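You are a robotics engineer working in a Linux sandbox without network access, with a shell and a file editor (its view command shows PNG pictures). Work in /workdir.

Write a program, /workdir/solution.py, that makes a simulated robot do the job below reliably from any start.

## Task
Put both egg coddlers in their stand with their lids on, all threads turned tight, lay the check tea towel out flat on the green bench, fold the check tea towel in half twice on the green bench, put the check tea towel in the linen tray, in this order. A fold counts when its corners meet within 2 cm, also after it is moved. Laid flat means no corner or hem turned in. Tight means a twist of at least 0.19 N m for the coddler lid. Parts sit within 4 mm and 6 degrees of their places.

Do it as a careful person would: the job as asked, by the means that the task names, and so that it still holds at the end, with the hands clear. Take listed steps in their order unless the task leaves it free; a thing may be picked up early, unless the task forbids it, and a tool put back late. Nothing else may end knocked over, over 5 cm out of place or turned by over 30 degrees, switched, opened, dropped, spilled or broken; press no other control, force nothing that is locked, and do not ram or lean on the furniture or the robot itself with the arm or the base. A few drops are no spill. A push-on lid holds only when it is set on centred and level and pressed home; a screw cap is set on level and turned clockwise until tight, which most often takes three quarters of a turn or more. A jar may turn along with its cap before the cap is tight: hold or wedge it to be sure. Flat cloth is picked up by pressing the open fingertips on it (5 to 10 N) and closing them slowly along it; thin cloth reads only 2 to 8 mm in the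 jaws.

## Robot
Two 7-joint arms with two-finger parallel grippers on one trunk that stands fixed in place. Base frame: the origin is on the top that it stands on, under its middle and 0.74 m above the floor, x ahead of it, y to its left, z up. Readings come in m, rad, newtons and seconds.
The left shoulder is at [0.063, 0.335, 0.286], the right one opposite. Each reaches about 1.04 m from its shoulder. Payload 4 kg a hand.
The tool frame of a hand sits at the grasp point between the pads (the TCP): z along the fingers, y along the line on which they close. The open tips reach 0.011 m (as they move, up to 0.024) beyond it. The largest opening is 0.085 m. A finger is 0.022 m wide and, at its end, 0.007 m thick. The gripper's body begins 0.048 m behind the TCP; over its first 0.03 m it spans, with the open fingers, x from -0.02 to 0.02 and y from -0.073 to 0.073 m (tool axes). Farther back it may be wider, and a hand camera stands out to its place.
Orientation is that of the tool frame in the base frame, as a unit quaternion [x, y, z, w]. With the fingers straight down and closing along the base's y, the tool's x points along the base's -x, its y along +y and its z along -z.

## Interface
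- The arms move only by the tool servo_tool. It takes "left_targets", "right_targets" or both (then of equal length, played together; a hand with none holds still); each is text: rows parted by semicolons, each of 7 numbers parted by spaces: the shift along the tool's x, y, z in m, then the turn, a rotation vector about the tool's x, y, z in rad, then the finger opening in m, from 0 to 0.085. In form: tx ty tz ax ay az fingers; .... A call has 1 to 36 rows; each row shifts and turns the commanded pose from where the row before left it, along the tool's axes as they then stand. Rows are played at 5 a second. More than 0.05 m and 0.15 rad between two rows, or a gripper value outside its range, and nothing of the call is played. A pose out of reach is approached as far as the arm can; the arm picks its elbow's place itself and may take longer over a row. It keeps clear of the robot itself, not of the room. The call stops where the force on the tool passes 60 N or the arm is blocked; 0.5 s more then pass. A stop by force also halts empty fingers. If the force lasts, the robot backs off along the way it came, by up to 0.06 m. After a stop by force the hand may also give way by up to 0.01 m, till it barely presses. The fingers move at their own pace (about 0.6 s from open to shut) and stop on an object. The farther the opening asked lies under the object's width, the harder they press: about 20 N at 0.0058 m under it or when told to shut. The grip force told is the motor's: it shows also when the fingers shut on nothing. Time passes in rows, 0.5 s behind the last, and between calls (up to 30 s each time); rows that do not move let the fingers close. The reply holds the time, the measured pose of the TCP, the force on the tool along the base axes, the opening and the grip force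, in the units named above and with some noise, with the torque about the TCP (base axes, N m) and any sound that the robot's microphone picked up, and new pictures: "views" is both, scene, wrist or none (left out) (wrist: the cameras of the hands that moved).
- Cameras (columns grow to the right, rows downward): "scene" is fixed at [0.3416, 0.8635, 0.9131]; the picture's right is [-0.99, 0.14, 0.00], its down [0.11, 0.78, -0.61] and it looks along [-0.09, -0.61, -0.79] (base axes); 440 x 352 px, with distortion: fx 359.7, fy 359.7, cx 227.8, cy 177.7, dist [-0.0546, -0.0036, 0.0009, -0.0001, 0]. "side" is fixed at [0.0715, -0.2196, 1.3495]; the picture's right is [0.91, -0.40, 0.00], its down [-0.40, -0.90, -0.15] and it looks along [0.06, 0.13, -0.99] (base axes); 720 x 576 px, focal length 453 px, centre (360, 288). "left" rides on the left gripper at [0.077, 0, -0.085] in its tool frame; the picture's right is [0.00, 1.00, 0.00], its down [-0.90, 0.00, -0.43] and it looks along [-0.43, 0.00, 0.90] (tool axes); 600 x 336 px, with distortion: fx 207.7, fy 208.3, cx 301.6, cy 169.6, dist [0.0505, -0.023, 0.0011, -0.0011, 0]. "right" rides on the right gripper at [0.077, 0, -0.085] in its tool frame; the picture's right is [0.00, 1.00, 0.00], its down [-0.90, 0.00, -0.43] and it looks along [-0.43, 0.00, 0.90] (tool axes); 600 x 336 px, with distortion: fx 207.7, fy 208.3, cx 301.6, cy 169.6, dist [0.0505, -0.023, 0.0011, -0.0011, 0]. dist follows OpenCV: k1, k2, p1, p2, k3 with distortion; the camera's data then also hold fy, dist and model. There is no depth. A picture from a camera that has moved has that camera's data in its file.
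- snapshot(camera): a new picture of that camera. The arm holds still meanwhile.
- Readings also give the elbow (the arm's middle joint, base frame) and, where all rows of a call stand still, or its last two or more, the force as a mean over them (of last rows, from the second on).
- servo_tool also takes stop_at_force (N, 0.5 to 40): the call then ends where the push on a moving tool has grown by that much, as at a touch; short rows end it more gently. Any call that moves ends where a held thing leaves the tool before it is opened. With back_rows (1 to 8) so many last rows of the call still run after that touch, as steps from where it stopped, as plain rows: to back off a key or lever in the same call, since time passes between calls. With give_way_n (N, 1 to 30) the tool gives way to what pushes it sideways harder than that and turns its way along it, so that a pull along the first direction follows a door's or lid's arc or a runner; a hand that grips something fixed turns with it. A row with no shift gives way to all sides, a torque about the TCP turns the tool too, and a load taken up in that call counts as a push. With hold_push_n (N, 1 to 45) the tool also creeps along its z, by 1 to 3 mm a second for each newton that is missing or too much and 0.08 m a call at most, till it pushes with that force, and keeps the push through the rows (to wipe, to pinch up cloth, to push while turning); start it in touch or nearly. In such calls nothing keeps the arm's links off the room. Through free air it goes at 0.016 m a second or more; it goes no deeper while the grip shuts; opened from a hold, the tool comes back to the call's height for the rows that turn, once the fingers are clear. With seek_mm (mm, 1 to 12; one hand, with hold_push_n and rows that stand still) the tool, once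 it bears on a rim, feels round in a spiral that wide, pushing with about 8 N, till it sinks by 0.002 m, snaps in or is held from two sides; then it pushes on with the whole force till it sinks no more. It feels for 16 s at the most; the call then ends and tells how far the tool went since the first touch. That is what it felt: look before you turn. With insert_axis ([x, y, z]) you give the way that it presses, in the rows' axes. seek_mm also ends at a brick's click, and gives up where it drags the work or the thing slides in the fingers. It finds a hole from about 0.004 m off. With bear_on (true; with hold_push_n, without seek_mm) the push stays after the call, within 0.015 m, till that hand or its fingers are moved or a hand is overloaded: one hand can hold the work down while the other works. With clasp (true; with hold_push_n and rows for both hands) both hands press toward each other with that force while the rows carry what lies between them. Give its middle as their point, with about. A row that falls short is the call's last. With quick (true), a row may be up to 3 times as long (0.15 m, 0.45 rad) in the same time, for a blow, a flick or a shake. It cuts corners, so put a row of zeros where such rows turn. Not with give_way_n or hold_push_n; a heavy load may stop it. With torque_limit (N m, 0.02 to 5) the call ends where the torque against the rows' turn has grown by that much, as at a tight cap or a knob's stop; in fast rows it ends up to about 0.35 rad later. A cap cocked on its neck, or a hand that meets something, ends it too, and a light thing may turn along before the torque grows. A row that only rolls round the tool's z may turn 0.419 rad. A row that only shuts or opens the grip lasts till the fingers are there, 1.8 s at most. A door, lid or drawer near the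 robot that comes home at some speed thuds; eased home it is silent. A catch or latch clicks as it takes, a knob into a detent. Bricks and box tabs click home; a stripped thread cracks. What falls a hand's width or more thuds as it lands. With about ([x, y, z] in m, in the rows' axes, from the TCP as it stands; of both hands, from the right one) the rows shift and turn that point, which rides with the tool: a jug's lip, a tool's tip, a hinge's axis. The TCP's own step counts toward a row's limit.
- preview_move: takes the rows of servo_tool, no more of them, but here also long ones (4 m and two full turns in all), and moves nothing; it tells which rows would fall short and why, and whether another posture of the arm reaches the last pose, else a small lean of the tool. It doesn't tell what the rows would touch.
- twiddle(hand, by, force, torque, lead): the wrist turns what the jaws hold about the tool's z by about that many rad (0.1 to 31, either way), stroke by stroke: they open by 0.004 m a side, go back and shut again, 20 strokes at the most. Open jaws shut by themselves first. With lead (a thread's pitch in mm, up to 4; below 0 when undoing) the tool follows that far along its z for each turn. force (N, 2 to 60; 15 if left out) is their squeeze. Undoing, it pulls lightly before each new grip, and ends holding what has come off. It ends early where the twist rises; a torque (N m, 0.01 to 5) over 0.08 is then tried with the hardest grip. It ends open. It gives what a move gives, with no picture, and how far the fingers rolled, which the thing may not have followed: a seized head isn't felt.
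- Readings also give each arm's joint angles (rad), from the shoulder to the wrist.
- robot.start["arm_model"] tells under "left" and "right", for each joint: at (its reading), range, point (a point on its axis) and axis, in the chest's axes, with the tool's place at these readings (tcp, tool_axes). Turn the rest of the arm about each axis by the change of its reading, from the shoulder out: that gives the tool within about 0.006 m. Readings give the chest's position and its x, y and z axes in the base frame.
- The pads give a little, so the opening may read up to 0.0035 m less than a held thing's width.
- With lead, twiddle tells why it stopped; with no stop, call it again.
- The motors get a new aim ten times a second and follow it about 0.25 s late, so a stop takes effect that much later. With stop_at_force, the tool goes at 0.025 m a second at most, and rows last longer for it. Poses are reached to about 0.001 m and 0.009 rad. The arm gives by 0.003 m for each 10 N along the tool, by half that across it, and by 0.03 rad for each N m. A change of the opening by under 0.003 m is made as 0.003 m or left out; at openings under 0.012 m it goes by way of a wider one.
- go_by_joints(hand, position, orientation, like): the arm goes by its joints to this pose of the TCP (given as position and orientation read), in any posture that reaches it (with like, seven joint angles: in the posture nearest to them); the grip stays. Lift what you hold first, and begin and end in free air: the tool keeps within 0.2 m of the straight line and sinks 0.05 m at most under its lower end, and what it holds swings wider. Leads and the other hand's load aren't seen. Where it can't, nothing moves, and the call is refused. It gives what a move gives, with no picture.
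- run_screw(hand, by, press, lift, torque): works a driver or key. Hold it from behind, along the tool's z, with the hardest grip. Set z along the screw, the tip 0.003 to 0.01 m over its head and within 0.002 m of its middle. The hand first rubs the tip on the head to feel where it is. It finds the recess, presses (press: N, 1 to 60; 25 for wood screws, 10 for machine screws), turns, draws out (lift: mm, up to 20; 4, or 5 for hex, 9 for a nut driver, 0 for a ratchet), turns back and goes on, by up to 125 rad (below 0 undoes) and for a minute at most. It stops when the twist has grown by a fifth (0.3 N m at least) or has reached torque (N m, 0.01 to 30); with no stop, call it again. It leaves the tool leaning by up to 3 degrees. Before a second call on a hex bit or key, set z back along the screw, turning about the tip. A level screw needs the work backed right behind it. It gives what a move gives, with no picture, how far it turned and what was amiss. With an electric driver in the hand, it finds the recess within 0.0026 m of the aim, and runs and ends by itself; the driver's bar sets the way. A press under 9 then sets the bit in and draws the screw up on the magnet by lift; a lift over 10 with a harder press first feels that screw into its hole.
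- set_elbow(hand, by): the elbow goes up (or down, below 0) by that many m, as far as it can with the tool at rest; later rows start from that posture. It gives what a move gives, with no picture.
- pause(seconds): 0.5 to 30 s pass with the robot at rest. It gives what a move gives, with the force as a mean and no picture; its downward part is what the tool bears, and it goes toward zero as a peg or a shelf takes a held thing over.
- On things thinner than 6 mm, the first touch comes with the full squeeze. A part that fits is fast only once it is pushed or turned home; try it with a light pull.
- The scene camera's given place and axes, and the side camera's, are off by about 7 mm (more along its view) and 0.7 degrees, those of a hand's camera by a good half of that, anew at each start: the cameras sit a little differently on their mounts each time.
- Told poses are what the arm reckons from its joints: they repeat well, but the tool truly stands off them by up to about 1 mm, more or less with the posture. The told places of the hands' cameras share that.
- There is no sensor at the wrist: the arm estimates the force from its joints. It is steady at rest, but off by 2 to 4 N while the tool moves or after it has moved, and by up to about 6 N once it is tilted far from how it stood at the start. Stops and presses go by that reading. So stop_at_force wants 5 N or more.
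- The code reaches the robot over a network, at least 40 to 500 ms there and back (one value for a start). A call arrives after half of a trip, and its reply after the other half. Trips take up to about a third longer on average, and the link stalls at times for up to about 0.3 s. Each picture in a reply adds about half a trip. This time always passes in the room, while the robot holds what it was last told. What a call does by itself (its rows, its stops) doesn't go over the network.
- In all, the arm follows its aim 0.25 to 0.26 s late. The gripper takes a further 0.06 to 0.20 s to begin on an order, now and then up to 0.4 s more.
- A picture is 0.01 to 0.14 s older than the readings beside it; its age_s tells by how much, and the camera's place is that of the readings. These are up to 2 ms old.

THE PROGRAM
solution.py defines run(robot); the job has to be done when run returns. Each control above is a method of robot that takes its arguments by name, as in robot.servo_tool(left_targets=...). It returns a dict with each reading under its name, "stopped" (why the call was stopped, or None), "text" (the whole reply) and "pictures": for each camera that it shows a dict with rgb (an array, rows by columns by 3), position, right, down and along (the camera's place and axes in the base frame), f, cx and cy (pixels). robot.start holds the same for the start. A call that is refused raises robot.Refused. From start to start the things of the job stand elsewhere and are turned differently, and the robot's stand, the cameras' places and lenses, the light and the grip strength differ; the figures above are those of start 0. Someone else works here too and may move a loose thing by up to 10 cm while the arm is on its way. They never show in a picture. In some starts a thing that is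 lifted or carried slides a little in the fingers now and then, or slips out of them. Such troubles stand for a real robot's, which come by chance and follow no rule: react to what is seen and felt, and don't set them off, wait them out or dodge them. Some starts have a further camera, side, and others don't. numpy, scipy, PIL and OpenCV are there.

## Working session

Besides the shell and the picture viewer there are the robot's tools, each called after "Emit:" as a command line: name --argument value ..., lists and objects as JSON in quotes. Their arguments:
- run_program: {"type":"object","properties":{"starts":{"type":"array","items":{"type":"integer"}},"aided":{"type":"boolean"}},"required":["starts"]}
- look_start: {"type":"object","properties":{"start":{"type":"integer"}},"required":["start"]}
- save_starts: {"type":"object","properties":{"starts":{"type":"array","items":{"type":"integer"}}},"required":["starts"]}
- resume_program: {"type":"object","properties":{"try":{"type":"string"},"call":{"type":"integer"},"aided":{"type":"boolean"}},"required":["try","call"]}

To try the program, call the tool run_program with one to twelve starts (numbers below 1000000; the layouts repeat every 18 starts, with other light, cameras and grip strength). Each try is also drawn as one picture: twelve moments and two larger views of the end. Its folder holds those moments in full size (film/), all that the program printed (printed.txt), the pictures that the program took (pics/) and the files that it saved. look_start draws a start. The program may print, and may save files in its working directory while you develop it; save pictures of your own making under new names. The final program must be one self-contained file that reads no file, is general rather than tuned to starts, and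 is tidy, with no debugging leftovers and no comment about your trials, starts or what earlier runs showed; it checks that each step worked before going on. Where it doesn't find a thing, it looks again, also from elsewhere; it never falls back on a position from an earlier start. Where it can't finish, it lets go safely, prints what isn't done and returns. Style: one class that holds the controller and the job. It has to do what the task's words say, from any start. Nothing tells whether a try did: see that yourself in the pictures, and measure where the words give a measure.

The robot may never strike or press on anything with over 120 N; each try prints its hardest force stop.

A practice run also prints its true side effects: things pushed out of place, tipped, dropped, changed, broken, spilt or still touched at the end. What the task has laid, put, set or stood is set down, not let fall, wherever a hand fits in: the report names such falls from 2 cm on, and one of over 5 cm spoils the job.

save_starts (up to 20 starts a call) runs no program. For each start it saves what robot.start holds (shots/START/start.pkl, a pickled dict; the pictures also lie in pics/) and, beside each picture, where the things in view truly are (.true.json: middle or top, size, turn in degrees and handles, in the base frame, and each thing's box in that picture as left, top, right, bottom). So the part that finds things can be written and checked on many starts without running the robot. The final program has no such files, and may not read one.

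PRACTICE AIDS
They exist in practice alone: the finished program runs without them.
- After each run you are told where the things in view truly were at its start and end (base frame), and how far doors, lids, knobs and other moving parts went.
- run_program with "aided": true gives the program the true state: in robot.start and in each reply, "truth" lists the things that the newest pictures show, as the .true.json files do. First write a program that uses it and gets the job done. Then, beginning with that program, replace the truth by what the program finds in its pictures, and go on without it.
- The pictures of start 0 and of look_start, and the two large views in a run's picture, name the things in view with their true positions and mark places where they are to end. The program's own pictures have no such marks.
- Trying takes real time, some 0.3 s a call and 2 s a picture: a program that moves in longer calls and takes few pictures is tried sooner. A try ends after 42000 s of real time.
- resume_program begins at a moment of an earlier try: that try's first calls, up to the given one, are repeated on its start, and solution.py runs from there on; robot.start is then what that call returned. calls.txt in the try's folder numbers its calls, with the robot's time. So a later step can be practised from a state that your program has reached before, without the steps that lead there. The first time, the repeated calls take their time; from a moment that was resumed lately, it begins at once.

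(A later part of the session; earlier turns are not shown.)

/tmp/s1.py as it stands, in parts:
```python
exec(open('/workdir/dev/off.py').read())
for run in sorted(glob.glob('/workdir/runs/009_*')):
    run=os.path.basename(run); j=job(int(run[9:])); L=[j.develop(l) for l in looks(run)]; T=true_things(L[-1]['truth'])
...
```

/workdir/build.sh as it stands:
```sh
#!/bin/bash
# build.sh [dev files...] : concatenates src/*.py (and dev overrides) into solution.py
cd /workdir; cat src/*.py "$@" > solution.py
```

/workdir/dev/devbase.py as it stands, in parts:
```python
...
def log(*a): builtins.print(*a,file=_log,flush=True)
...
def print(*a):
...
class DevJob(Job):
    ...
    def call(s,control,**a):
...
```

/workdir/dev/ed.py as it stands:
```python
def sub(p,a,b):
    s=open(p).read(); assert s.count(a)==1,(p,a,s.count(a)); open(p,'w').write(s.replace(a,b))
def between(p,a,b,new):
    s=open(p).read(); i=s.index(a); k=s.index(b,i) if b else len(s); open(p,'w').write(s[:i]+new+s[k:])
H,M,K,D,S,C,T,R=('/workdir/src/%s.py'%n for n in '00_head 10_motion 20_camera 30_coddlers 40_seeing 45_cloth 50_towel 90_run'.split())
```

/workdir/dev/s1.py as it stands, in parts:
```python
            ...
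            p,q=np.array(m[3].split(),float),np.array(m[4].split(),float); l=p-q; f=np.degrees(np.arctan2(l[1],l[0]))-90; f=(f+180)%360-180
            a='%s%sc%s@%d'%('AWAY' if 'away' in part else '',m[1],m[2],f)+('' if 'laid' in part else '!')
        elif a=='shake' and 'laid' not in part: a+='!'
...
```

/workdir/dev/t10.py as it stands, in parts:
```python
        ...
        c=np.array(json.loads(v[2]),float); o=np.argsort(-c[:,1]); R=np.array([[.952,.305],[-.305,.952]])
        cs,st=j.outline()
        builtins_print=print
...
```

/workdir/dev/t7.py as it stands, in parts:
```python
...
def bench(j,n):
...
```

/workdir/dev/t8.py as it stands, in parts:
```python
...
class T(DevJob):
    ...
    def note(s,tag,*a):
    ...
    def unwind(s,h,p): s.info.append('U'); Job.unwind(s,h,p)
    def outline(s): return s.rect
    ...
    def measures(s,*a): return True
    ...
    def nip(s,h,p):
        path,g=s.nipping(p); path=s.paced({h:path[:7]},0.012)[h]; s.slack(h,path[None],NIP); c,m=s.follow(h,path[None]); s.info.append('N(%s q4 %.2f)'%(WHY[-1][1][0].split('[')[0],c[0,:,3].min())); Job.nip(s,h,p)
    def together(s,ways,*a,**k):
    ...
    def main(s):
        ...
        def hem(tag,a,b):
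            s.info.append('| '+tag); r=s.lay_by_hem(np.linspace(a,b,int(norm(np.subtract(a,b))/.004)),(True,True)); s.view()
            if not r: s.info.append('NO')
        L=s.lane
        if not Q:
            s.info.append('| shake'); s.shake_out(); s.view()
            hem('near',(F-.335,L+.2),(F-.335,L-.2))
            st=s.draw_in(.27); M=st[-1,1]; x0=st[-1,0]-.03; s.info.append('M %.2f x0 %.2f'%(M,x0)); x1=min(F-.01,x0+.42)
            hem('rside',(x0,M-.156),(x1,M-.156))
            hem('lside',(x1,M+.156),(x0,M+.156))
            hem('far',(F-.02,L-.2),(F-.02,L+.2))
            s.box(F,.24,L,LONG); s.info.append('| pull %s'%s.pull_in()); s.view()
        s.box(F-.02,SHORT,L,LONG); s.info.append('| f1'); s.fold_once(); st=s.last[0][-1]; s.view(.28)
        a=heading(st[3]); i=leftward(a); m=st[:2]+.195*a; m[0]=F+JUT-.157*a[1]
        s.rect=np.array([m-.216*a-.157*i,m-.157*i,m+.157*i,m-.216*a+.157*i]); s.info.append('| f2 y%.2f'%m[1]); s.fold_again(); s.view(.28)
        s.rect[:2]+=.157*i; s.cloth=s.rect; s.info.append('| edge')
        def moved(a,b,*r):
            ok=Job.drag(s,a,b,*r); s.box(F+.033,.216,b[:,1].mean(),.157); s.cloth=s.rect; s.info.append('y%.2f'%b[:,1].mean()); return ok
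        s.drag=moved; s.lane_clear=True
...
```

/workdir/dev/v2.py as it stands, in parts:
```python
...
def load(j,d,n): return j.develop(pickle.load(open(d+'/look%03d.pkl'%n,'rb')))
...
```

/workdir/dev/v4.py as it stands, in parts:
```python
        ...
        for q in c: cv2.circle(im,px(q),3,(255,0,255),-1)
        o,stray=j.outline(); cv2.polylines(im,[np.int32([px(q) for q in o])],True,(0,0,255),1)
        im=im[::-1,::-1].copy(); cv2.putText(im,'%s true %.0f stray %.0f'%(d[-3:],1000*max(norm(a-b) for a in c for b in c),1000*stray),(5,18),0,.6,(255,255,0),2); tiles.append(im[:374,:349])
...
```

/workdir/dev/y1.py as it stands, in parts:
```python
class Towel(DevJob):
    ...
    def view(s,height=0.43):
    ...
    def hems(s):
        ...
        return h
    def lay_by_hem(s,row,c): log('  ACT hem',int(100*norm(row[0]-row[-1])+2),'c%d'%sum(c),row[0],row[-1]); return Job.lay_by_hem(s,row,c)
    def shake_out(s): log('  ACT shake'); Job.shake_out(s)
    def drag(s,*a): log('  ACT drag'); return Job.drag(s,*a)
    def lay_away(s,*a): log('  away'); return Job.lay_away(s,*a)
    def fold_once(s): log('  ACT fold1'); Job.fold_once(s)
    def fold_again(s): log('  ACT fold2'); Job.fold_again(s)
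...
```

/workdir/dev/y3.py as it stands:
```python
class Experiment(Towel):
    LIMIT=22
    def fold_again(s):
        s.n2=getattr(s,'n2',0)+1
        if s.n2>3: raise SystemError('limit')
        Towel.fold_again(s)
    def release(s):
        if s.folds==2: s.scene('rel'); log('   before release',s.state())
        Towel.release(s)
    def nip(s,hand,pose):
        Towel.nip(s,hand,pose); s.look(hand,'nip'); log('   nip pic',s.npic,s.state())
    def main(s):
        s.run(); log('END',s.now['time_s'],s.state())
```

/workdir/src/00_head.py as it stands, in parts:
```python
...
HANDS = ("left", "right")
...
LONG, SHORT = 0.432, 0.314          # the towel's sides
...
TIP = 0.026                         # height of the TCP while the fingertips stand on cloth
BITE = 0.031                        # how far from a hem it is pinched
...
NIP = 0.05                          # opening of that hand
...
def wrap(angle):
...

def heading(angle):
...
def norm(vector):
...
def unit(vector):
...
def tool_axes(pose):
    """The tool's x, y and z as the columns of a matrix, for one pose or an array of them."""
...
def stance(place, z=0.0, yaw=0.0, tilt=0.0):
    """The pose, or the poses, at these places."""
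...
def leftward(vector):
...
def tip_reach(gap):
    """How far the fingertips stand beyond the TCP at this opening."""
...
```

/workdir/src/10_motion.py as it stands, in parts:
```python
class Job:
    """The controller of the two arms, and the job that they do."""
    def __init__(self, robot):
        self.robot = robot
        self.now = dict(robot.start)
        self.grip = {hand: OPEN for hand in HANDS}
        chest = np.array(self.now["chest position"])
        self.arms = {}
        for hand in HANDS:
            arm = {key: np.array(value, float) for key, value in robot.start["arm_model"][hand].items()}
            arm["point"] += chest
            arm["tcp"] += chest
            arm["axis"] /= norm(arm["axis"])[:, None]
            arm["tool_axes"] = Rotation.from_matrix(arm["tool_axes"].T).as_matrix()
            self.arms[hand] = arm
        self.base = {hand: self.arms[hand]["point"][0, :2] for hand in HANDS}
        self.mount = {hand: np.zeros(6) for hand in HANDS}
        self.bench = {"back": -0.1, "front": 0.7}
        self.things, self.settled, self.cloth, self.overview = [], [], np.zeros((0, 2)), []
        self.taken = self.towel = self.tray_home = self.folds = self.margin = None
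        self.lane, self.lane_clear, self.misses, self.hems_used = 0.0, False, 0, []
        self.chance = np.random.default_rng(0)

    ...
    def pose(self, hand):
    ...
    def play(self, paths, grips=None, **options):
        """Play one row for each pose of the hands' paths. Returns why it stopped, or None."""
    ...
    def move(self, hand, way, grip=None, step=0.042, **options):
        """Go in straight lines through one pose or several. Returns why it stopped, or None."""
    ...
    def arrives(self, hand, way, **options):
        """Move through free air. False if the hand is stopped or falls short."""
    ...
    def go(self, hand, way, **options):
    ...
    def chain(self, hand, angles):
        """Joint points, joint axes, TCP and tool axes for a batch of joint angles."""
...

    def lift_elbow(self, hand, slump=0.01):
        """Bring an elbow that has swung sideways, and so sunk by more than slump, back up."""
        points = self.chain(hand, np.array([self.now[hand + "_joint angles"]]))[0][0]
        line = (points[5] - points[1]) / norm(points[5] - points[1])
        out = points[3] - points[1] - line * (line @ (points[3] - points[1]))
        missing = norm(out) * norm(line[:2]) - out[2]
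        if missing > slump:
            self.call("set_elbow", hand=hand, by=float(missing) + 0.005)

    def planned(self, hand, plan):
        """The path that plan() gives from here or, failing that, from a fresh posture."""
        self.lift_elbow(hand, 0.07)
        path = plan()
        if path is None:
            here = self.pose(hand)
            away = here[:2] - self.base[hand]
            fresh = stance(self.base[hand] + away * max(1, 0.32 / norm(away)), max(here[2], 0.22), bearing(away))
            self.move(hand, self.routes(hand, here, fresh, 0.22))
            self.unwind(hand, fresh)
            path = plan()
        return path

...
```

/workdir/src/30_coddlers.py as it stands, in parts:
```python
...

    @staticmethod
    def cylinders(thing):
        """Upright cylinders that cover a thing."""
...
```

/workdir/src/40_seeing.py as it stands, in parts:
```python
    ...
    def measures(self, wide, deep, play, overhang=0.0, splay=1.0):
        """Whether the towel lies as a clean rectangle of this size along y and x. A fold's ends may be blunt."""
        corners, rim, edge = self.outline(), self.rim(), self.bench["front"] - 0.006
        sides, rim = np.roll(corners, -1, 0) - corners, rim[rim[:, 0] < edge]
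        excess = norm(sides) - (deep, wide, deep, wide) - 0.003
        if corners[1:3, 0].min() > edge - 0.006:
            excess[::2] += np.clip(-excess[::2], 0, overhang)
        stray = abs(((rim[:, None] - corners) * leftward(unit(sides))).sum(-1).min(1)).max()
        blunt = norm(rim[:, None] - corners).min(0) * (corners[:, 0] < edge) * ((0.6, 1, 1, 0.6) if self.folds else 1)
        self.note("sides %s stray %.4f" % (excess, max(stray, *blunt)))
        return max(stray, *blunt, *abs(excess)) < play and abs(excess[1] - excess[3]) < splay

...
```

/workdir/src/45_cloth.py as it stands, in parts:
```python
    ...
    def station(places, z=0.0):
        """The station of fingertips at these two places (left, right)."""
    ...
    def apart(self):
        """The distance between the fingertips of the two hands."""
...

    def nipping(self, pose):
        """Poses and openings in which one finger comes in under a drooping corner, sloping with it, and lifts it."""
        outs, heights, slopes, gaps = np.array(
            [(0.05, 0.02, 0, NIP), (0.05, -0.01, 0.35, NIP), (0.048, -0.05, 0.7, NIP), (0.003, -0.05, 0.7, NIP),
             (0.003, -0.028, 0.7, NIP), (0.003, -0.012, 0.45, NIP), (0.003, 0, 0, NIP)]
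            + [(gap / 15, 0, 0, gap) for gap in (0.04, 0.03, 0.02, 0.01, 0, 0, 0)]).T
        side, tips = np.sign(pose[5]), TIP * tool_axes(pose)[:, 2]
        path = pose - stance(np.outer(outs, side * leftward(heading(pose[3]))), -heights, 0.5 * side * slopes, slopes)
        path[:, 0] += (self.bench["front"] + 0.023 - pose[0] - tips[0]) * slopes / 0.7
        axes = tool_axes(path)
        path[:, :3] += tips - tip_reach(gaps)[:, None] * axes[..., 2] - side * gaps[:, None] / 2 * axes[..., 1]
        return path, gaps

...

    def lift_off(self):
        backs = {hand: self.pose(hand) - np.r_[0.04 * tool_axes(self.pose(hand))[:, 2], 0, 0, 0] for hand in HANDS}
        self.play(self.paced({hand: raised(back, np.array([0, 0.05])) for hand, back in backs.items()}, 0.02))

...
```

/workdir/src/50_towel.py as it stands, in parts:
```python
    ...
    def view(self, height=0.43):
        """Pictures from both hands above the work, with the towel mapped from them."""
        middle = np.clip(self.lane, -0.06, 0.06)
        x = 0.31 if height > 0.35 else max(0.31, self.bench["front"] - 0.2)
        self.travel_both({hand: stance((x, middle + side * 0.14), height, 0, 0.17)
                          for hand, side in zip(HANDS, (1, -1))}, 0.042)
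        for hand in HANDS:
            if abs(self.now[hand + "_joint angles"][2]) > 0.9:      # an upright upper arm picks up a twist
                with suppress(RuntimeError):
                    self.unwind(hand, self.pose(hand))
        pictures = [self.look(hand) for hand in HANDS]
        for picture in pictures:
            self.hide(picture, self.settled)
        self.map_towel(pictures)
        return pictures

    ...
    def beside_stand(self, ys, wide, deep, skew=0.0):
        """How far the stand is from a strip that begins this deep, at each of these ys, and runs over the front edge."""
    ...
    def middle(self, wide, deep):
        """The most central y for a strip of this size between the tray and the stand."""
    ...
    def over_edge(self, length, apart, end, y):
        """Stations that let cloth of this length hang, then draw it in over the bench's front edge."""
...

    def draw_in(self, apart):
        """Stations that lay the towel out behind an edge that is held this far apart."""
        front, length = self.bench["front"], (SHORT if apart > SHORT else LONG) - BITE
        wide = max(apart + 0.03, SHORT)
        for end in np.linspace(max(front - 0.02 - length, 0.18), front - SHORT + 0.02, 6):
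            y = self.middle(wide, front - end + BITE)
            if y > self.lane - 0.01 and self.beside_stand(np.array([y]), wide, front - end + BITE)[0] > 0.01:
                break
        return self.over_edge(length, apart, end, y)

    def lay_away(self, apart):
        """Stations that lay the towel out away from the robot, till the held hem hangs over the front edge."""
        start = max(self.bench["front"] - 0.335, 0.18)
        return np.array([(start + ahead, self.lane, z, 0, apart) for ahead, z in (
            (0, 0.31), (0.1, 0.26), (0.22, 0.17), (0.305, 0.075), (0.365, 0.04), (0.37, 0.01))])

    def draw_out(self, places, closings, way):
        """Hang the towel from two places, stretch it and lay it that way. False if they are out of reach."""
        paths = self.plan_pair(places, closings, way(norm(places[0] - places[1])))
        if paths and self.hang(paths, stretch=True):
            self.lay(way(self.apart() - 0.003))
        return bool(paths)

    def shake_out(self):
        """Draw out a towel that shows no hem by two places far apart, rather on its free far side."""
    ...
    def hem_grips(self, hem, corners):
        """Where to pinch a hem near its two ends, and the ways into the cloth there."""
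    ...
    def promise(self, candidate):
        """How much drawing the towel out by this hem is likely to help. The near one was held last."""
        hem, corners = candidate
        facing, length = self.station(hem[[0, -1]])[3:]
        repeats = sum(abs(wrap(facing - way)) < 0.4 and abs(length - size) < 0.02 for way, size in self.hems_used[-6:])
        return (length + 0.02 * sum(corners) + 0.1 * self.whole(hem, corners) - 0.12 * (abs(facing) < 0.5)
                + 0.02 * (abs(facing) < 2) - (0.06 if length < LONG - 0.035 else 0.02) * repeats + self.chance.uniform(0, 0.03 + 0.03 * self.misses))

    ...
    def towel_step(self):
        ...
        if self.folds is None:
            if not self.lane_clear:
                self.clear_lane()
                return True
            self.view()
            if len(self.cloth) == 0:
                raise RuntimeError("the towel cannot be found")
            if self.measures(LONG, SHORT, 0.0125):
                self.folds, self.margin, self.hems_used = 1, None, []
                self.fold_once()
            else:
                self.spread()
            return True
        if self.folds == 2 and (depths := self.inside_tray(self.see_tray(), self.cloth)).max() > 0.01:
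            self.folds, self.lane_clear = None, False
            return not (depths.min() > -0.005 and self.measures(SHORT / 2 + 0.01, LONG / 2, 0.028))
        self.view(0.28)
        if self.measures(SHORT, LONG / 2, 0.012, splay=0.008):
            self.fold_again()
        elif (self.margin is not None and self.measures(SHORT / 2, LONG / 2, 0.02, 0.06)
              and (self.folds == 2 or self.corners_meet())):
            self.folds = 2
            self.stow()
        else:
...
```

```bash
cd /workdir; sed -i 's/o,stray=j.outline();/o=j.outline(); stray=0;/' dev/v2.py dev/v4.py; sed -i 's/cs,st=j.outline()/cs=j.outline(); st=0/' dev/t10.py; python3 dev/v2.py 038 237:89 242:92 239:86; grep "VIEW\|ACT drag\|pressed" runs/038_start248/log.txt | tail -9 | cut -c1-170
```

```text
[450] 1026s pressed [ 0.174  0.225  0.027  0.001 -0.352  0.096] 0.0000 F[2. 3. 1.] [ 0.17  -0.146  0.026 -0.001 -0.142 -0.1  ] 0.0000 F[ 1. -0.  2.]
[454] 1030s VIEW pics 77 [[140,-177,1],[450,-196,10],[487,232,3],[173,256,1]] open 1.0 top 0.01
[458] 1041s pressed [ 0.201  0.229  0.027 -1.63  -0.395  0.007] 0.0025 F[ 5.  2. 13.] [ 0.17  -0.158  0.027  1.469 -0.196  0.001] 0.0025 F[ 0. -2. 12.]
[468] 1062s VIEW pics 79 [[153,-173,1],[445,-174,10],[447,258,2],[158,248,1]] open 0.9 top 0.027
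[472] 1074s pressed [ 0.419  0.241  0.025 -1.56   0.006  0.008] 0.0025 F[ 1. -0. 12.] [ 0.416 -0.151  0.026  1.449  0.001 -0.008] 0.0025 F[-0. -2. 14.]
[481] 1094s VIEW pics 81 [[296,-182,2],[495,-178,-121],[490,251,-124],[299,256,1]] open 0.63 top 0.008
  ACT drag
[485] 1102s pressed [ 0.174  0.226  0.026 -0.    -0.348  0.101] 0.0000 F[4. 3. 6.] [ 0.169 -0.143  0.026  0.001 -0.046 -0.146] 0.0000 F[ 2. -0.  8.]
[490] 1110s VIEW pics 83 [[138,-173,4],[452,-206,7],[510,209,-12],[205,257,1]] open 0.99 top 0.014
```

View /workdir/view/a.png

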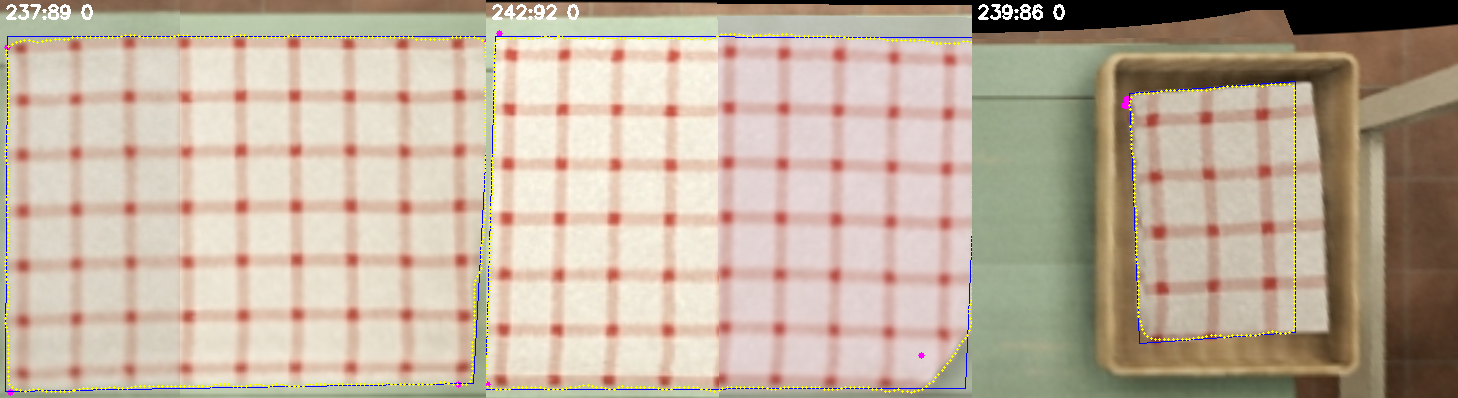

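```bash
cd /workdir; python3 - <<'EOF'
import pickle,numpy as np
np.set_printoptions(precision=2,suppress=True)
for s,ks in ((251,range(58,68,2)),(242,range(50,62,2))):
  for k in ks:
    try: p=pickle.load(open('runs/038_start%d/look%03d.pkl'%(s,k),'rb'))
    except Exception: continue
    print(s,k,p['call'],p['angles']['left'][0],p['angles']['right'][0])
st=pickle.load(open('shots/0/start.pkl','rb')); print(np.array(st['arm_model']['left']['range']).T)
EOF
grep -n "^\[34[0-9]\]\|^  \[34[0-9]\]\|unwind" runs/038_start251/log.txt | cut -c1-200 | tail; sed -n 338,346p runs/038_start251/calls.txt | cut -c1-150; grep -B12 -m1 "\[292\]" runs/038_start242/log.txt | cut -c1-200
```

```text
251 58 300 [ 1.25  0.    0.36  1.48  0.13  1.55 -0.9 ] [ 0.75 -0.18  0.13  1.64  0.12  1.55 -0.6 ]
251 60 310 [ 1.23  0.01  0.34  1.47  0.13  1.56 -0.88] [ 0.72 -0.18  0.11  1.64  0.12  1.54 -0.61]
251 62 324 [ 1.48  0.01  0.58  1.48  0.13  1.56 -0.89] [ 1.48 -0.26  0.64  1.66  0.28  1.59 -0.83]
251 64 340 [ 1.18  0.    0.29  1.48  0.13  1.55 -0.88] [ 1.23 -0.22  0.48  1.65  0.21  1.57 -0.74]
242 50 256 [ 1.02  0.12  0.39  1.85  0.06  1.05 -0.67] [ 0.64  0.06  0.09  1.9   0.1   1.04 -0.61]
242 52 262 [ 0.95 -0.05  0.12  1.53  0.13  1.55 -0.83] [ 0.51 -0.11 -0.16  1.58  0.09  1.55 -0.68]
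242 54 265 [ 0.95 -0.05  0.12  1.53  0.13  1.55 -0.83] [ 0.5  -0.12 -0.15  1.59  0.09  1.54 -0.65]
242 56 280 [ 1.82 -0.11  0.89  1.54  0.21  1.57 -0.92] [ 0.38 -0.13 -0.25  1.59  0.07  1.54 -0.63]
242 58 308 [ 0.85 -0.05  0.03  1.53  0.13  1.54 -0.82] [ 0.59 -0.13 -0.08  1.6   0.09  1.54 -0.67]
242 60 323 [ 1.27 -0.07  0.4   1.54  0.16  1.55 -0.86] [ 0.05 -0.14 -0.51  1.58  0.02  1.54 -0.56]
[[-3.05 -2.2  -3.05  0.03 -3.05 -2.04 -3.05]
 [ 3.05  2.2   3.05  2.53  3.05  2.04  3.05]]
1:   unwind right
2:   unwind left
3:   unwind right
5:   unwind left
157:[340] 758s VIEW pics 64 [[196,-338,6],[174,-43,12],[206,-5,2],[431,-88,2]] open 0.52 top 0.025
338 758.5 s servo_tool
339 758.5 s snapshot
340 758.6 s snapshot
341 762.8 s servo_tool
342 763.6 s set_elbow
[275] 665s laid [ 0.182  0.093  0.031  1.568  0.004 -0.001] 0.0024 F[ 1. -2. -2.] [ 0.181 -0.094  0.031  1.568 -0.004 -0.001] 0.0016 F[-0.  4. -1.]
[280] 678s VIEW pics 56 [[145,103,1],[446,128,1],[551,-58,1],[411,-109,1]] open 0.6 top 0.023
   sides [ 0.0421 -0.1526  0.0714 -0.1748] stray 0.0775
   hems [(30, 1, 1), (13, 0, 1)]
  ACT hem 30 c2 [0.4337 0.13  ] [0.1512 0.1037]
   room [ 0.0097 -0.1174  0.0096 -0.1174] twist [ 7.1284 10.2895  6.2751  9.4362]
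  [282] TEXT ['left hand out of reach, approached as far as the arm can: row 1']
[285] 696s pressed [ 0.433  0.097  0.026 -3.11  -0.004  0.006] 0.0024 F[ 0.  1. 13.] [0.16  0.075 0.026 0.088 0.004 0.006] 0.0024 F[ 1.  2. 13.]
  [288] stopped: stopped in row 5 (left hand): the force on the tool changed by as much as was asked; the commanded pose now li
[288] 706s hang [ 0.426  0.144  0.452 -1.582  0.007  0.004] 0.0024 F[ 0. -1. -1.] [ 0.429 -0.142  0.452  1.578  0.004 -0.001] 0.0024 F[-1.  5. -0.]
  [291] TEXT ['left hand out of reach, approached as far as the arm can: row 7 (row 7: joint 1 at its end (1 is at the shoulder); short by 0.007 m and 0.017 rad)']
[291] 717s short [ 0.227  0.14   0.056 -1.573 -0.041 -0.044] 0.0024 F[ 1. -1. -2.] [ 0.219 -0.142  0.056  1.573 -0.044  0.041] 0.0024 F[0. 2. 0.]
  [292] TEXT ['left hand out of reach, approached as far as the arm can: row 1']
```

```bash
cd /workdir; tail -5 runs/038_start251/calls.txt; ls runs/038_start251/film | tail -4; tail -22 runs/038_start251/log.txt | cut -c1-160 | grep -v "^ *\^"
```

```text
338 758.5 s servo_tool
339 758.5 s snapshot
340 758.6 s snapshot
341 762.8 s servo_tool
342 763.6 s set_elbow
08_493s.png
09_655s.png
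10_695s.png
11_764s.png
RuntimeError: the robot refused set_elbow: 0.49911624435297847 is not a number from -0.4 to 0.4

During handling of the above exception, another exception occurred:

Traceback (most recent call last):
  File "solution.py", line 1851, in run
    try: job.main()
         ~~~~~~~~^^
  File "solution.py", line 1904, in main
    s.run(); log('END',s.now['time_s'],s.state())
    ~~~~~^^
  File "solution.py", line 1784, in run
    steps[0][0]()
    ~~~~~~~~~~~^^
  File "solution.py", line 1765, in do_towel
    print(f"Trying again: {trouble}.")
    ~~~~~^^^^^^^^^^^^^^^^^^^^^^^^^^^^^
  File "solution.py", line 1808, in print
    if _said.count(a)>5: raise SystemError('limit')
SystemError: limit
```

```bash
cd /workdir; cp runs/038_start251/film/11_764s.png view/a.png; python3 -c "
from PIL import Image; im=Image.open('view/a.png'); print(im.size); im.thumbnail((800,800)); im.save('view/a.png')"
```

```text
(640, 400)
```

View /workdir/view/a.png

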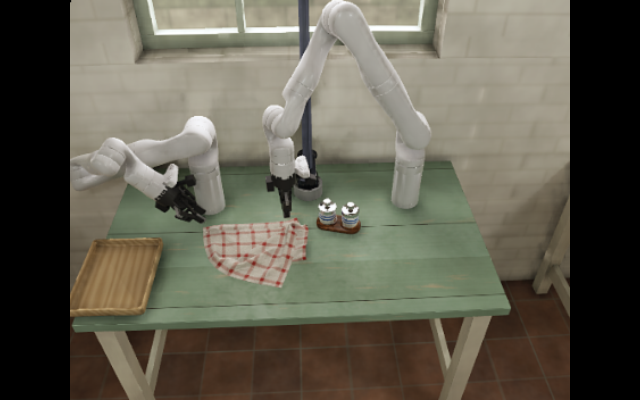

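```bash
cd /workdir; cat > /tmp/e.py <<'EOF'
exec(open('/workdir/dev/ed.py').read())
between(M,"    def lift_elbow(self","    def planned(",'''    def lift_elbow(self, hand, slump=0.01):
        """Bring an elbow that has swung sideways, and so sunk by more than slump, back up.

        An upright upper arm picks up a twist instead, which is taken out.
        """
        for _ in range(2):
            points = self.chain(hand, np.array([self.now[hand + "_joint angles"]]))[0][0]
            line = unit(points[5] - points[1])
            out = points[3] - points[1] - line * (line @ (points[3] - points[1]))
            missing = norm(out) * norm(line[:2]) - out[2]
            if missing > slump:
                self.call("set_elbow", hand=hand, by=min(float(missing) + 0.005, 0.3))
            if missing < 0.3:
                break
        _, lean, twist = np.abs(self.now[hand + "_joint angles"][:3])
        if lean < 0.35 and twist > 0.7 and self.pose(hand)[2] > 0.05:
            with suppress(RuntimeError):
                self.unwind(hand, self.pose(hand))

''')
sub(T,'''        for hand in HANDS:
            if abs(self.now[hand + "_joint angles"][2]) > 0.9:      # an upright upper arm picks up a twist
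                with suppress(RuntimeError):
                    self.unwind(hand, self.pose(hand))
''','')
between(C,"    def nipping(self","    def lift_off(",'''    def nipping(self, pose, clear):
        """Poses and openings in which one finger comes in under a drooping corner, sloping with it, and lifts it.

        It keeps this clear of the bench's edge.
        """
        outs, heights, slopes, gaps = np.array(
            [(0.05, 0.02, 0, NIP), (0.05, -0.01, 0.5, NIP), (0.048, -0.05, 1, NIP), (0.003, -0.05, 1, NIP),
             (0.003, -0.028, 1, NIP), (0.003, -0.012, 0.65, NIP), (0.003, 0, 0, NIP)]
            + [(gap / 15, 0, 0, gap) for gap in (0.04, 0.03, 0.02, 0.01, 0, 0, 0)]).T
        side, tips = np.sign(pose[5]), TIP * tool_axes(pose)[:, 2]
        dip = stance((self.bench["front"] + clear - pose[0] - tips[0], 0), 0, 0.1 * side - pose[3], -0.7)
        path = pose + np.outer(slopes, dip) + stance(np.outer(outs, -side * leftward(heading(pose[3]))), heights)
        axes = tool_axes(path)
        path[:, :3] += tips - tip_reach(gaps)[:, None] * axes[..., 2] - side * gaps[:, None] / 2 * axes[..., 1]
        return path, gaps

    def nip(self, hand, pose):
        """Take a corner that juts over the bench's edge by its faces."""
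        for clear in (0.024, 0.029, 0.035):
            path, gaps = self.nipping(pose, clear)
            self.go(hand, path[0], grip=NIP, step=0.025)
            if self.arrives(hand, path[1:5], step=0.012, stop_at_force=14):
                self.note("under")
                self.move(hand, path[5:7], step=0.008)
                self.play({hand: path[7:]}, {hand: gaps[7:]})
                self.note("nipped")
                return
            self.move(hand, [self.pose(hand) + stance((0.006, 0), -0.015), *path[2::-1]], step=0.02)
        raise RuntimeError("a finger keeps meeting the bench's edge")

''')
between(T,"    def draw_in(self","    def draw_out(",'''    def draw_in(self, apart):
        """Stations that lay the towel out behind an edge that is held this far apart.

        When spreading has stalled, the trailing end is first drawn right over the bench's edge, which opens it.
        """
        front, length = self.bench["front"], (SHORT if apart > SHORT else LONG) - BITE
        wide = max(apart + 0.03, SHORT)
        for end in np.linspace(max(front - 0.02 - length, 0.18), front - SHORT + 0.02, 6):
            y = self.middle(wide, front - end + BITE)
            if y > self.lane - 0.01 and self.beside_stand(np.array([y]), wide, front - end + BITE)[0] > 0.01:
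                break
        stations = self.over_edge(length, apart, end, y)
        if self.stalled() > 1 and apart < SHORT:
            return np.vstack([stations[:6], stations[5] + (0, 0, 0.2, 0, 0), stations])
        return stations

    def lay_away(self, apart):
        """Stations that lay the towel out away from the robot, till the held hem hangs over the front edge."""
        front, end = self.bench["front"], max(self.bench["front"] + 0.035, 0.52)
        return np.array([(x, self.lane, z, 0, apart) for x, z in (
            (max(front - 0.335, 0.18), 0.31), (front - 0.235, 0.26), (front - 0.115, 0.17), (end - 0.065, 0.075),
            (end - 0.005, 0.04), (end, 0.01))])

''')
between(T,"    @staticmethod\n    def whole(","    def fold_once(",'''    def stalled(self):
        """How many of the last two draws laid the towel away, which should have left it flat."""
        return sum(kind == "away" for kind, *_ in self.draws[-2:])

    def options(self):
        """Ways to draw the towel out by one of its hems, the most promising first, and rather not those just tried.

        A hem that is drawn in ends up rolled. So a whole long one is laid away, to hang free over the edge.
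        """
        options = []
        for hem, corners in self.hems():
            facing, length = self.station(hem[[0, -1]])[3:]
            whole, near = all(corners) and length > LONG - 0.055, abs(facing) < 0.5
            merit = length + 0.02 * sum(corners) - 0.12 * near + self.chance.uniform(0, 0.03 + 0.03 * self.misses)
            merit += 0.07 * self.stalled() * (SHORT - 0.06 < length < SHORT + 0.02 and abs(abs(facing) - np.pi / 2) < 0.5)
            for kind, bonus, possible in (("away", 0.14, whole and abs(facing) > 1.1), ("in", 0.02, abs(facing) < 2),
                                          ("flipped", 0, abs(facing) > 1.1)):
                repeats = self.stalled() if kind == "away" else sum(
                    kind == done and abs(wrap(facing - way)) < 0.4 and abs(length - size) < 0.02
                    for done, way, size in self.draws[-8:])
                if possible and length > 0.165:
                    options.append((merit + bonus - 0.1 * repeats, (kind, facing, length), hem, corners))
        return [option[1:] for option in sorted(options, key=lambda option: -option[0])]

    def pull_in(self):
        """Pull a towel that lies flat, but hangs over the front edge, onto the bench. False if it does not."""
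        corners = self.outline()
        near, front = corners[[3, 0]], self.bench["front"]
        along = unit(near[0] - near[1])
        if (corners[1:3, 0].max() < front - 0.01 or near[:, 0].max() < front - SHORT - 0.005 or along[1] < 0.96
                or abs(norm(near[0] - near[1]) - LONG) > 0.03):
            return False
        for inset in (0.03, 0.05, 0.08):
            places = near + np.outer((-inset, inset), along) - 0.03 * leftward(along)
            goals = np.array([(front - SHORT + 0.007, self.lane + side * (LONG / 2 - inset + 0.002)) for side in (1, -1)])
            if self.drag(places, goals, 11):
                return True
        return False

    def spread(self):
        """Do what brings the towel a step nearer to lying flat."""
        self.pulls = self.pulls + 1 if self.pulls < 2 and self.pull_in() else 0
        if self.pulls:
            return
        for draw, hem, corners in self.options():
            places, inwards = self.hem_grips(hem, corners)
            order = 1 if draw[0] == "in" else -1
            self.note("sides: ACT hem %d c%d %s %s %s" % (100 * draw[2] + 2, sum(corners), hem[0], hem[-1], draw[0]))
            if self.draw_out(places[::order], inwards[::order], self.lay_away if draw[0] == "away" else self.draw_in):
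                self.draws += [draw] * (not self.misses)
                return
        self.shake_out()

''')
sub(T,"self.folds, self.margin, self.hems_used = 1, None, []","self.folds, self.margin, self.draws, self.pulls = 1, None, [], 0")
sub(H,"self.lane, self.lane_clear, self.misses, self.hems_used = 0.0, False, 0, []","self.lane, self.lane_clear, self.misses, self.pulls, self.draws = 0.0, False, 0, 0, []") if 'self.hems_used' in open(H).read() else sub(M,"self.lane, self.lane_clear, self.misses, self.hems_used = 0.0, False, 0, []","self.lane, self.lane_clear, self.misses, self.pulls, self.draws = 0.0, False, 0, 0, []")
sub(S,'''        if corners[1:3, 0].min() > edge - 0.006:
            excess[::2] += np.clip(-excess[::2], 0, overhang)
''','''        if corners[1:3, 0].min() > edge - 0.006:
            excess[::2] += np.clip(-excess[::2], 0, overhang)
        if corners[:2, 1].min() < self.bench["right"] + 0.012:
            excess[1::2] += np.clip(-excess[1::2], 0, overhang)
''')
sub(T,"self.measures(SHORT / 2 + 0.01, LONG / 2, 0.028))","self.measures(SHORT / 2 + 0.01, LONG / 2, 0.028, 0.05))")
sub('/workdir/dev/y1.py',"    def lay_by_hem(s,row,c): log('  ACT hem',int(100*norm(row[0]-row[-1])+2),'c%d'%sum(c),row[0],row[-1]); return Job.lay_by_hem(s,row,c)\n","")
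sub('/workdir/dev/y1.py',"    def lay_away(s,*a): log('  away'); return Job.lay_away(s,*a)\n","")
sub('/workdir/dev/s1.py',"('AWAY' if 'away' in part else '',","('AWAY' if 'away' in a or '  away' in part else 'F' if 'flipped' in a else '',")
sub('/workdir/dev/t8.py',"s.info.append('| '+tag); r=s.lay_by_hem(np.linspace(a,b,int(norm(np.subtract(a,b))/.004)),(True,True)); s.view()\n            if not r: s.info.append('NO')","s.info.append('| '+tag); s.hems=lambda:[(np.linspace(a,b,int(norm(np.subtract(a,b))/.004)),(True,True))]; s.pulls=2; s.draws=[('away',0,0)]*2*(tag=='short'); s.shake_out=lambda:s.info.append('NO'); s.spread(); s.info+=[d[0] for d in s.draws[-1:]]; s.view()")
sub('/workdir/dev/t8.py',"            hem('far',","            hem('short',(F-.025,L+.21),(F-.32,L+.21))\n            hem('far',")
sub('/workdir/dev/t8.py',"s.nipping(p)","s.nipping(p,.024)")
EOF
python3 /tmp/e.py; grep -n "hems_used\|lay_by_hem\|promise\|\.whole" src/*.py; ./build.sh dev/devbase.py; (python3 dev/t8.py 0 1 2 3 4 5 6 7 8 > /tmp/a1 & python3 dev/t8.py 9 10 11 12 13 14 15 16 17 > /tmp/a2; wait); cat /tmp/a1 /tmp/a2 | sed 's/| f1.*| f2/| f2/; s/T([^)]*)//g; s/tray([^)]*)//g; s/| edge.*//; s/| shake.*| near/| near/' | cut -c1-270
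```

```text
0 ok sim 417 cpu 13 lane 0.000 | near 6/0.05,0.05 in M 0.00 x0 0.23 | rside 13 in | lside 13 in | short 14 in | far 24/0.00,0.11 away joint@7/9 0.009[ 0.6  0.5  0.   2.5 -0.   0.1 -0.5] | pull True | f2 y0.01 (06 15 11 07 19 15 11 07) U N(elbow@10/22 0.012 q4 0.45)   
1 ok sim 451 cpu 10  lane -0.105 | near 7/0.55,0.55 U in M -0.05 x0 0.15 | rside 8 in | lside 8 in | short 7 in | far 24/0.00,0.38 away joint@3/9 0.007[ 0.2  0.5  0.   2.5  0.   0.2 -0.2] | pull True | f2 y-0.02 (12 09 06 07 12 09 06 07) N(bench@15/22 0.019 q4 0.81)   
2 ok sim 455 cpu 11  lane 0.000 | near 8/0.20,0.20 in M 0.00 x0 0.15 | rside 8 in | lside 8 in | short 9 in | far 24/0.00,0.21 away joint@7/9 0.008[ 0.6  0.5 -0.   2.5 -0.   0.2 -0.6] | pull True | f2 y0.01 (08 08 08 08 08 08 08 08) U N(bench@15/22 0.019 q4 0.86)   
3 ok sim 464 cpu 13  lane -0.120 | near 7/0.60,0.60 in M -0.06 x0 0.15 | rside 9 X U U in | lside 9 in | short 7 in | far 24/0.00,0.40 away joint@0/9 0.007[ 0.1  0.5 -0.   2.5  0.   0.1 -0.1] | pull True | f2 y-0.01 (1  07 07 07 1  07 07 07) N(bench@15/22 0.019 q4 0.82)
4 ok sim 429 cpu 16  lane -0.105 | near 7/0.55,0.55 in M -0.04 x0 0.15 | rside 8 in | lside 8 in | short 8 in | far 24/0.00,0.38 away joint@3/9 0.007[ 0.2  0.5  0.   2.5  0.   0.2 -0.2] | pull True | f2 y0.01 (08 08 08 08 08 08 08 08) N(bench@15/22 0.019 q4 0.86)   
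5 ok sim 399 cpu 12  lane -0.175 | near 8/0.35,0.35 in M -0.13 x0 0.15 | rside -104(l:miss@6/9) -28(l:other@4/9) -21(l:other@0/9) NO | lside 24/0.05,0.22 away | short 6 in | far 24/0.00,0.22 away joint@4/9 0.008[-0.1  0.5 -0.   2.5  0.   0.1  0.1] | pull True | f2 y0.01
6 ok sim 441 cpu 10  lane -0.140 | near 7/0.45,0.45 in M -0.08 x0 0.15 | rside 7/0.40,0.55 away | lside 24/0.05,0.25 away | short 9 U in | far 24/0.00,0.25 away joint@4/9 0.007[ 0.   0.5 -0.   2.5  0.   0.1 -0. ] | pull True | f2 y-0.06 (2  24 24 24 24 24 24 24) N(elbow
7 ok sim 401 cpu 12 lane 0.000 | near 8/0.05,0.05 in M 0.00 x0 0.15 | rside -101(l:miss@5/9) 10 U in | lside -101(r:miss@5/9) 10 in | short 9 in | far 24/0.00,0.11 away joint@7/9 0.009[ 0.6  0.5  0.   2.5 -0.   0.1 -0.5] | pull True | f2 y0.01 (06 15 11 07 19 15 11 07) 
8 ok sim 440 cpu 10  lane -0.025 | near 6/0.10,0.10 in M 0.00 x0 0.15 | rside -77(l:miss@5/9) 8 in | lside -119(r:miss@5/9) 8 in | short 9 in | far 24/0.00,0.14 away joint@6/9 0.008[ 0.5  0.5  0.   2.5 -0.   0.1 -0.4] | pull True | f2 y0.01 (06 15 11 07 19 15 11 07) N(e
9 ok sim 436 cpu 16  lane -0.015 | near 7/0.10,0.10 in M 0.00 x0 0.15 | rside -88(l:miss@5/9) 7 in | lside -111(r:miss@5/9) 7 in | short 9 in | far 24/0.00,0.14 away joint@8/9 0.008[ 0.6  0.5  0.   2.5 -0.   0.1 -0.6] | pull True | f2 y0.01 (06 15 11 07 19 15 11 07) U N
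10 ok sim 478 cpu 12 lane 0.000 | near 8/0.05,0.05 in M 0.00 x0 0.25 | rside 18 U in | lside 18 in | short 16 in | far 24/0.00,0.11 away joint@7/9 0.009[ 0.6  0.5  0.   2.5 -0.   0.1 -0.5] | pull True | f2 y0.01 (06 14 11 07 19 15 11 07) U N(elbow@10/22 0.011 q4 0.44)  
11 ok sim 450 cpu 20  lane 0.000 | near 8/0.05,0.05 in U M 0.00 x0 0.15 | rside -101(l:miss@5/9) 10 U in | lside -101(r:miss@5/9) 10 in | short 9 in | far 24/0.00,0.11 away joint@7/9 0.009[ 0.6  0.5  0.   2.5 -0.   0.1 -0.5] | pull True | f2 y0.01 (06 15 11 07 19 15 11 
12 ok sim 447 cpu 14  lane -0.080 | near 6/0.45,0.45 in M -0.02 x0 0.15 | rside 8 U in | lside 8 in | short 7 in | far 24/0.00,0.36 away joint@5/9 0.007[ 0.3  0.5 -0.   2.5  0.   0.3 -0.3] | pull True | f2 y0.01 (08 08 08 08 08 08 08 08) N(bench@15/22 0.019 q4 0.86)   
13 ok sim 450 cpu 11  lane -0.120 | near 5/0.40,0.40 in M -0.06 x0 0.15 | rside 7/0.35,0.50 away | lside -1(r:miss@5/9) 9/0.00,0.05 in | short 7 U in | far 24/0.00,0.25 away joint@4/9 0.007[ 0.1  0.5 -0.   2.5  0.   0.1 -0.1] | pull True | f2 y-0.03 (07 09 12 15 07 09 1
14 ok sim 454 cpu 11  lane 0.035 | near 6/0.40,0.40 in M 0.04 x0 0.15 | rside 8 in | lside 8 in | short -2(l:other@4/9) 6/0.40,0.40 flipped U | far 24/0.00,0.32 away joint@8/9 0.007[ 0.6  0.6 -0.1  2.5 -0.1  0.4 -0.6] | pull True | f2 y0.03 (-12 -05 -04  08  09  09  09 
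15 ok sim 430 cpu 11  lane -0.065 | near 8/0.25,0.25 in M -0.05 x0 0.15 | rside 9/0.35,0.46 away | lside 4(r:miss@5/9)/0.00,0.21 away | short 7 U in | far 24/0.00,0.21 away joint@5/9 0.007[ 0.3  0.5  0.   2.5 -0.   0.1 -0.3] | pull True | f2 y0.01 (06 15 11 07 19 15 11 
16 ok sim 466 cpu 17  lane 0.035 | near 6/0.40,0.40 in M 0.04 x0 0.15 | rside 8 in | lside 8 X U U in | short -2(l:other@4/9) 7/0.40,0.40 flipped | far 24/0.00,0.32 away joint@8/9 0.007[ 0.6  0.6 -0.   2.5 -0.1  0.4 -0.6] | pull True | f2 y0.03 (-12 -05 -04  01  09  09 
17 ok sim 439 cpu 12  lane -0.210 | near 7/0.40,0.40 in M -0.16 x0 0.15 | rside -44(l:other@4/9) -48(l:other@0/9) NO | lside 9/0.05,0.20 U in | short 6/0.00,0.05 U U in | far 24/0.00,0.34 away joint@5/9 0.008[-0.4  0.5 -0.   2.5  0.   0.3  0.3] | pull True | f2 y0.01 ( 
```

```bash
cd /workdir; ./build.sh dev/devbase.py dev/y1.py dev/y3.py; python3 -c "import solution"; rm -f log.txt; python3 -m pyflakes solution.py 2>/dev/null | head -5
```

```text
(no output)
```

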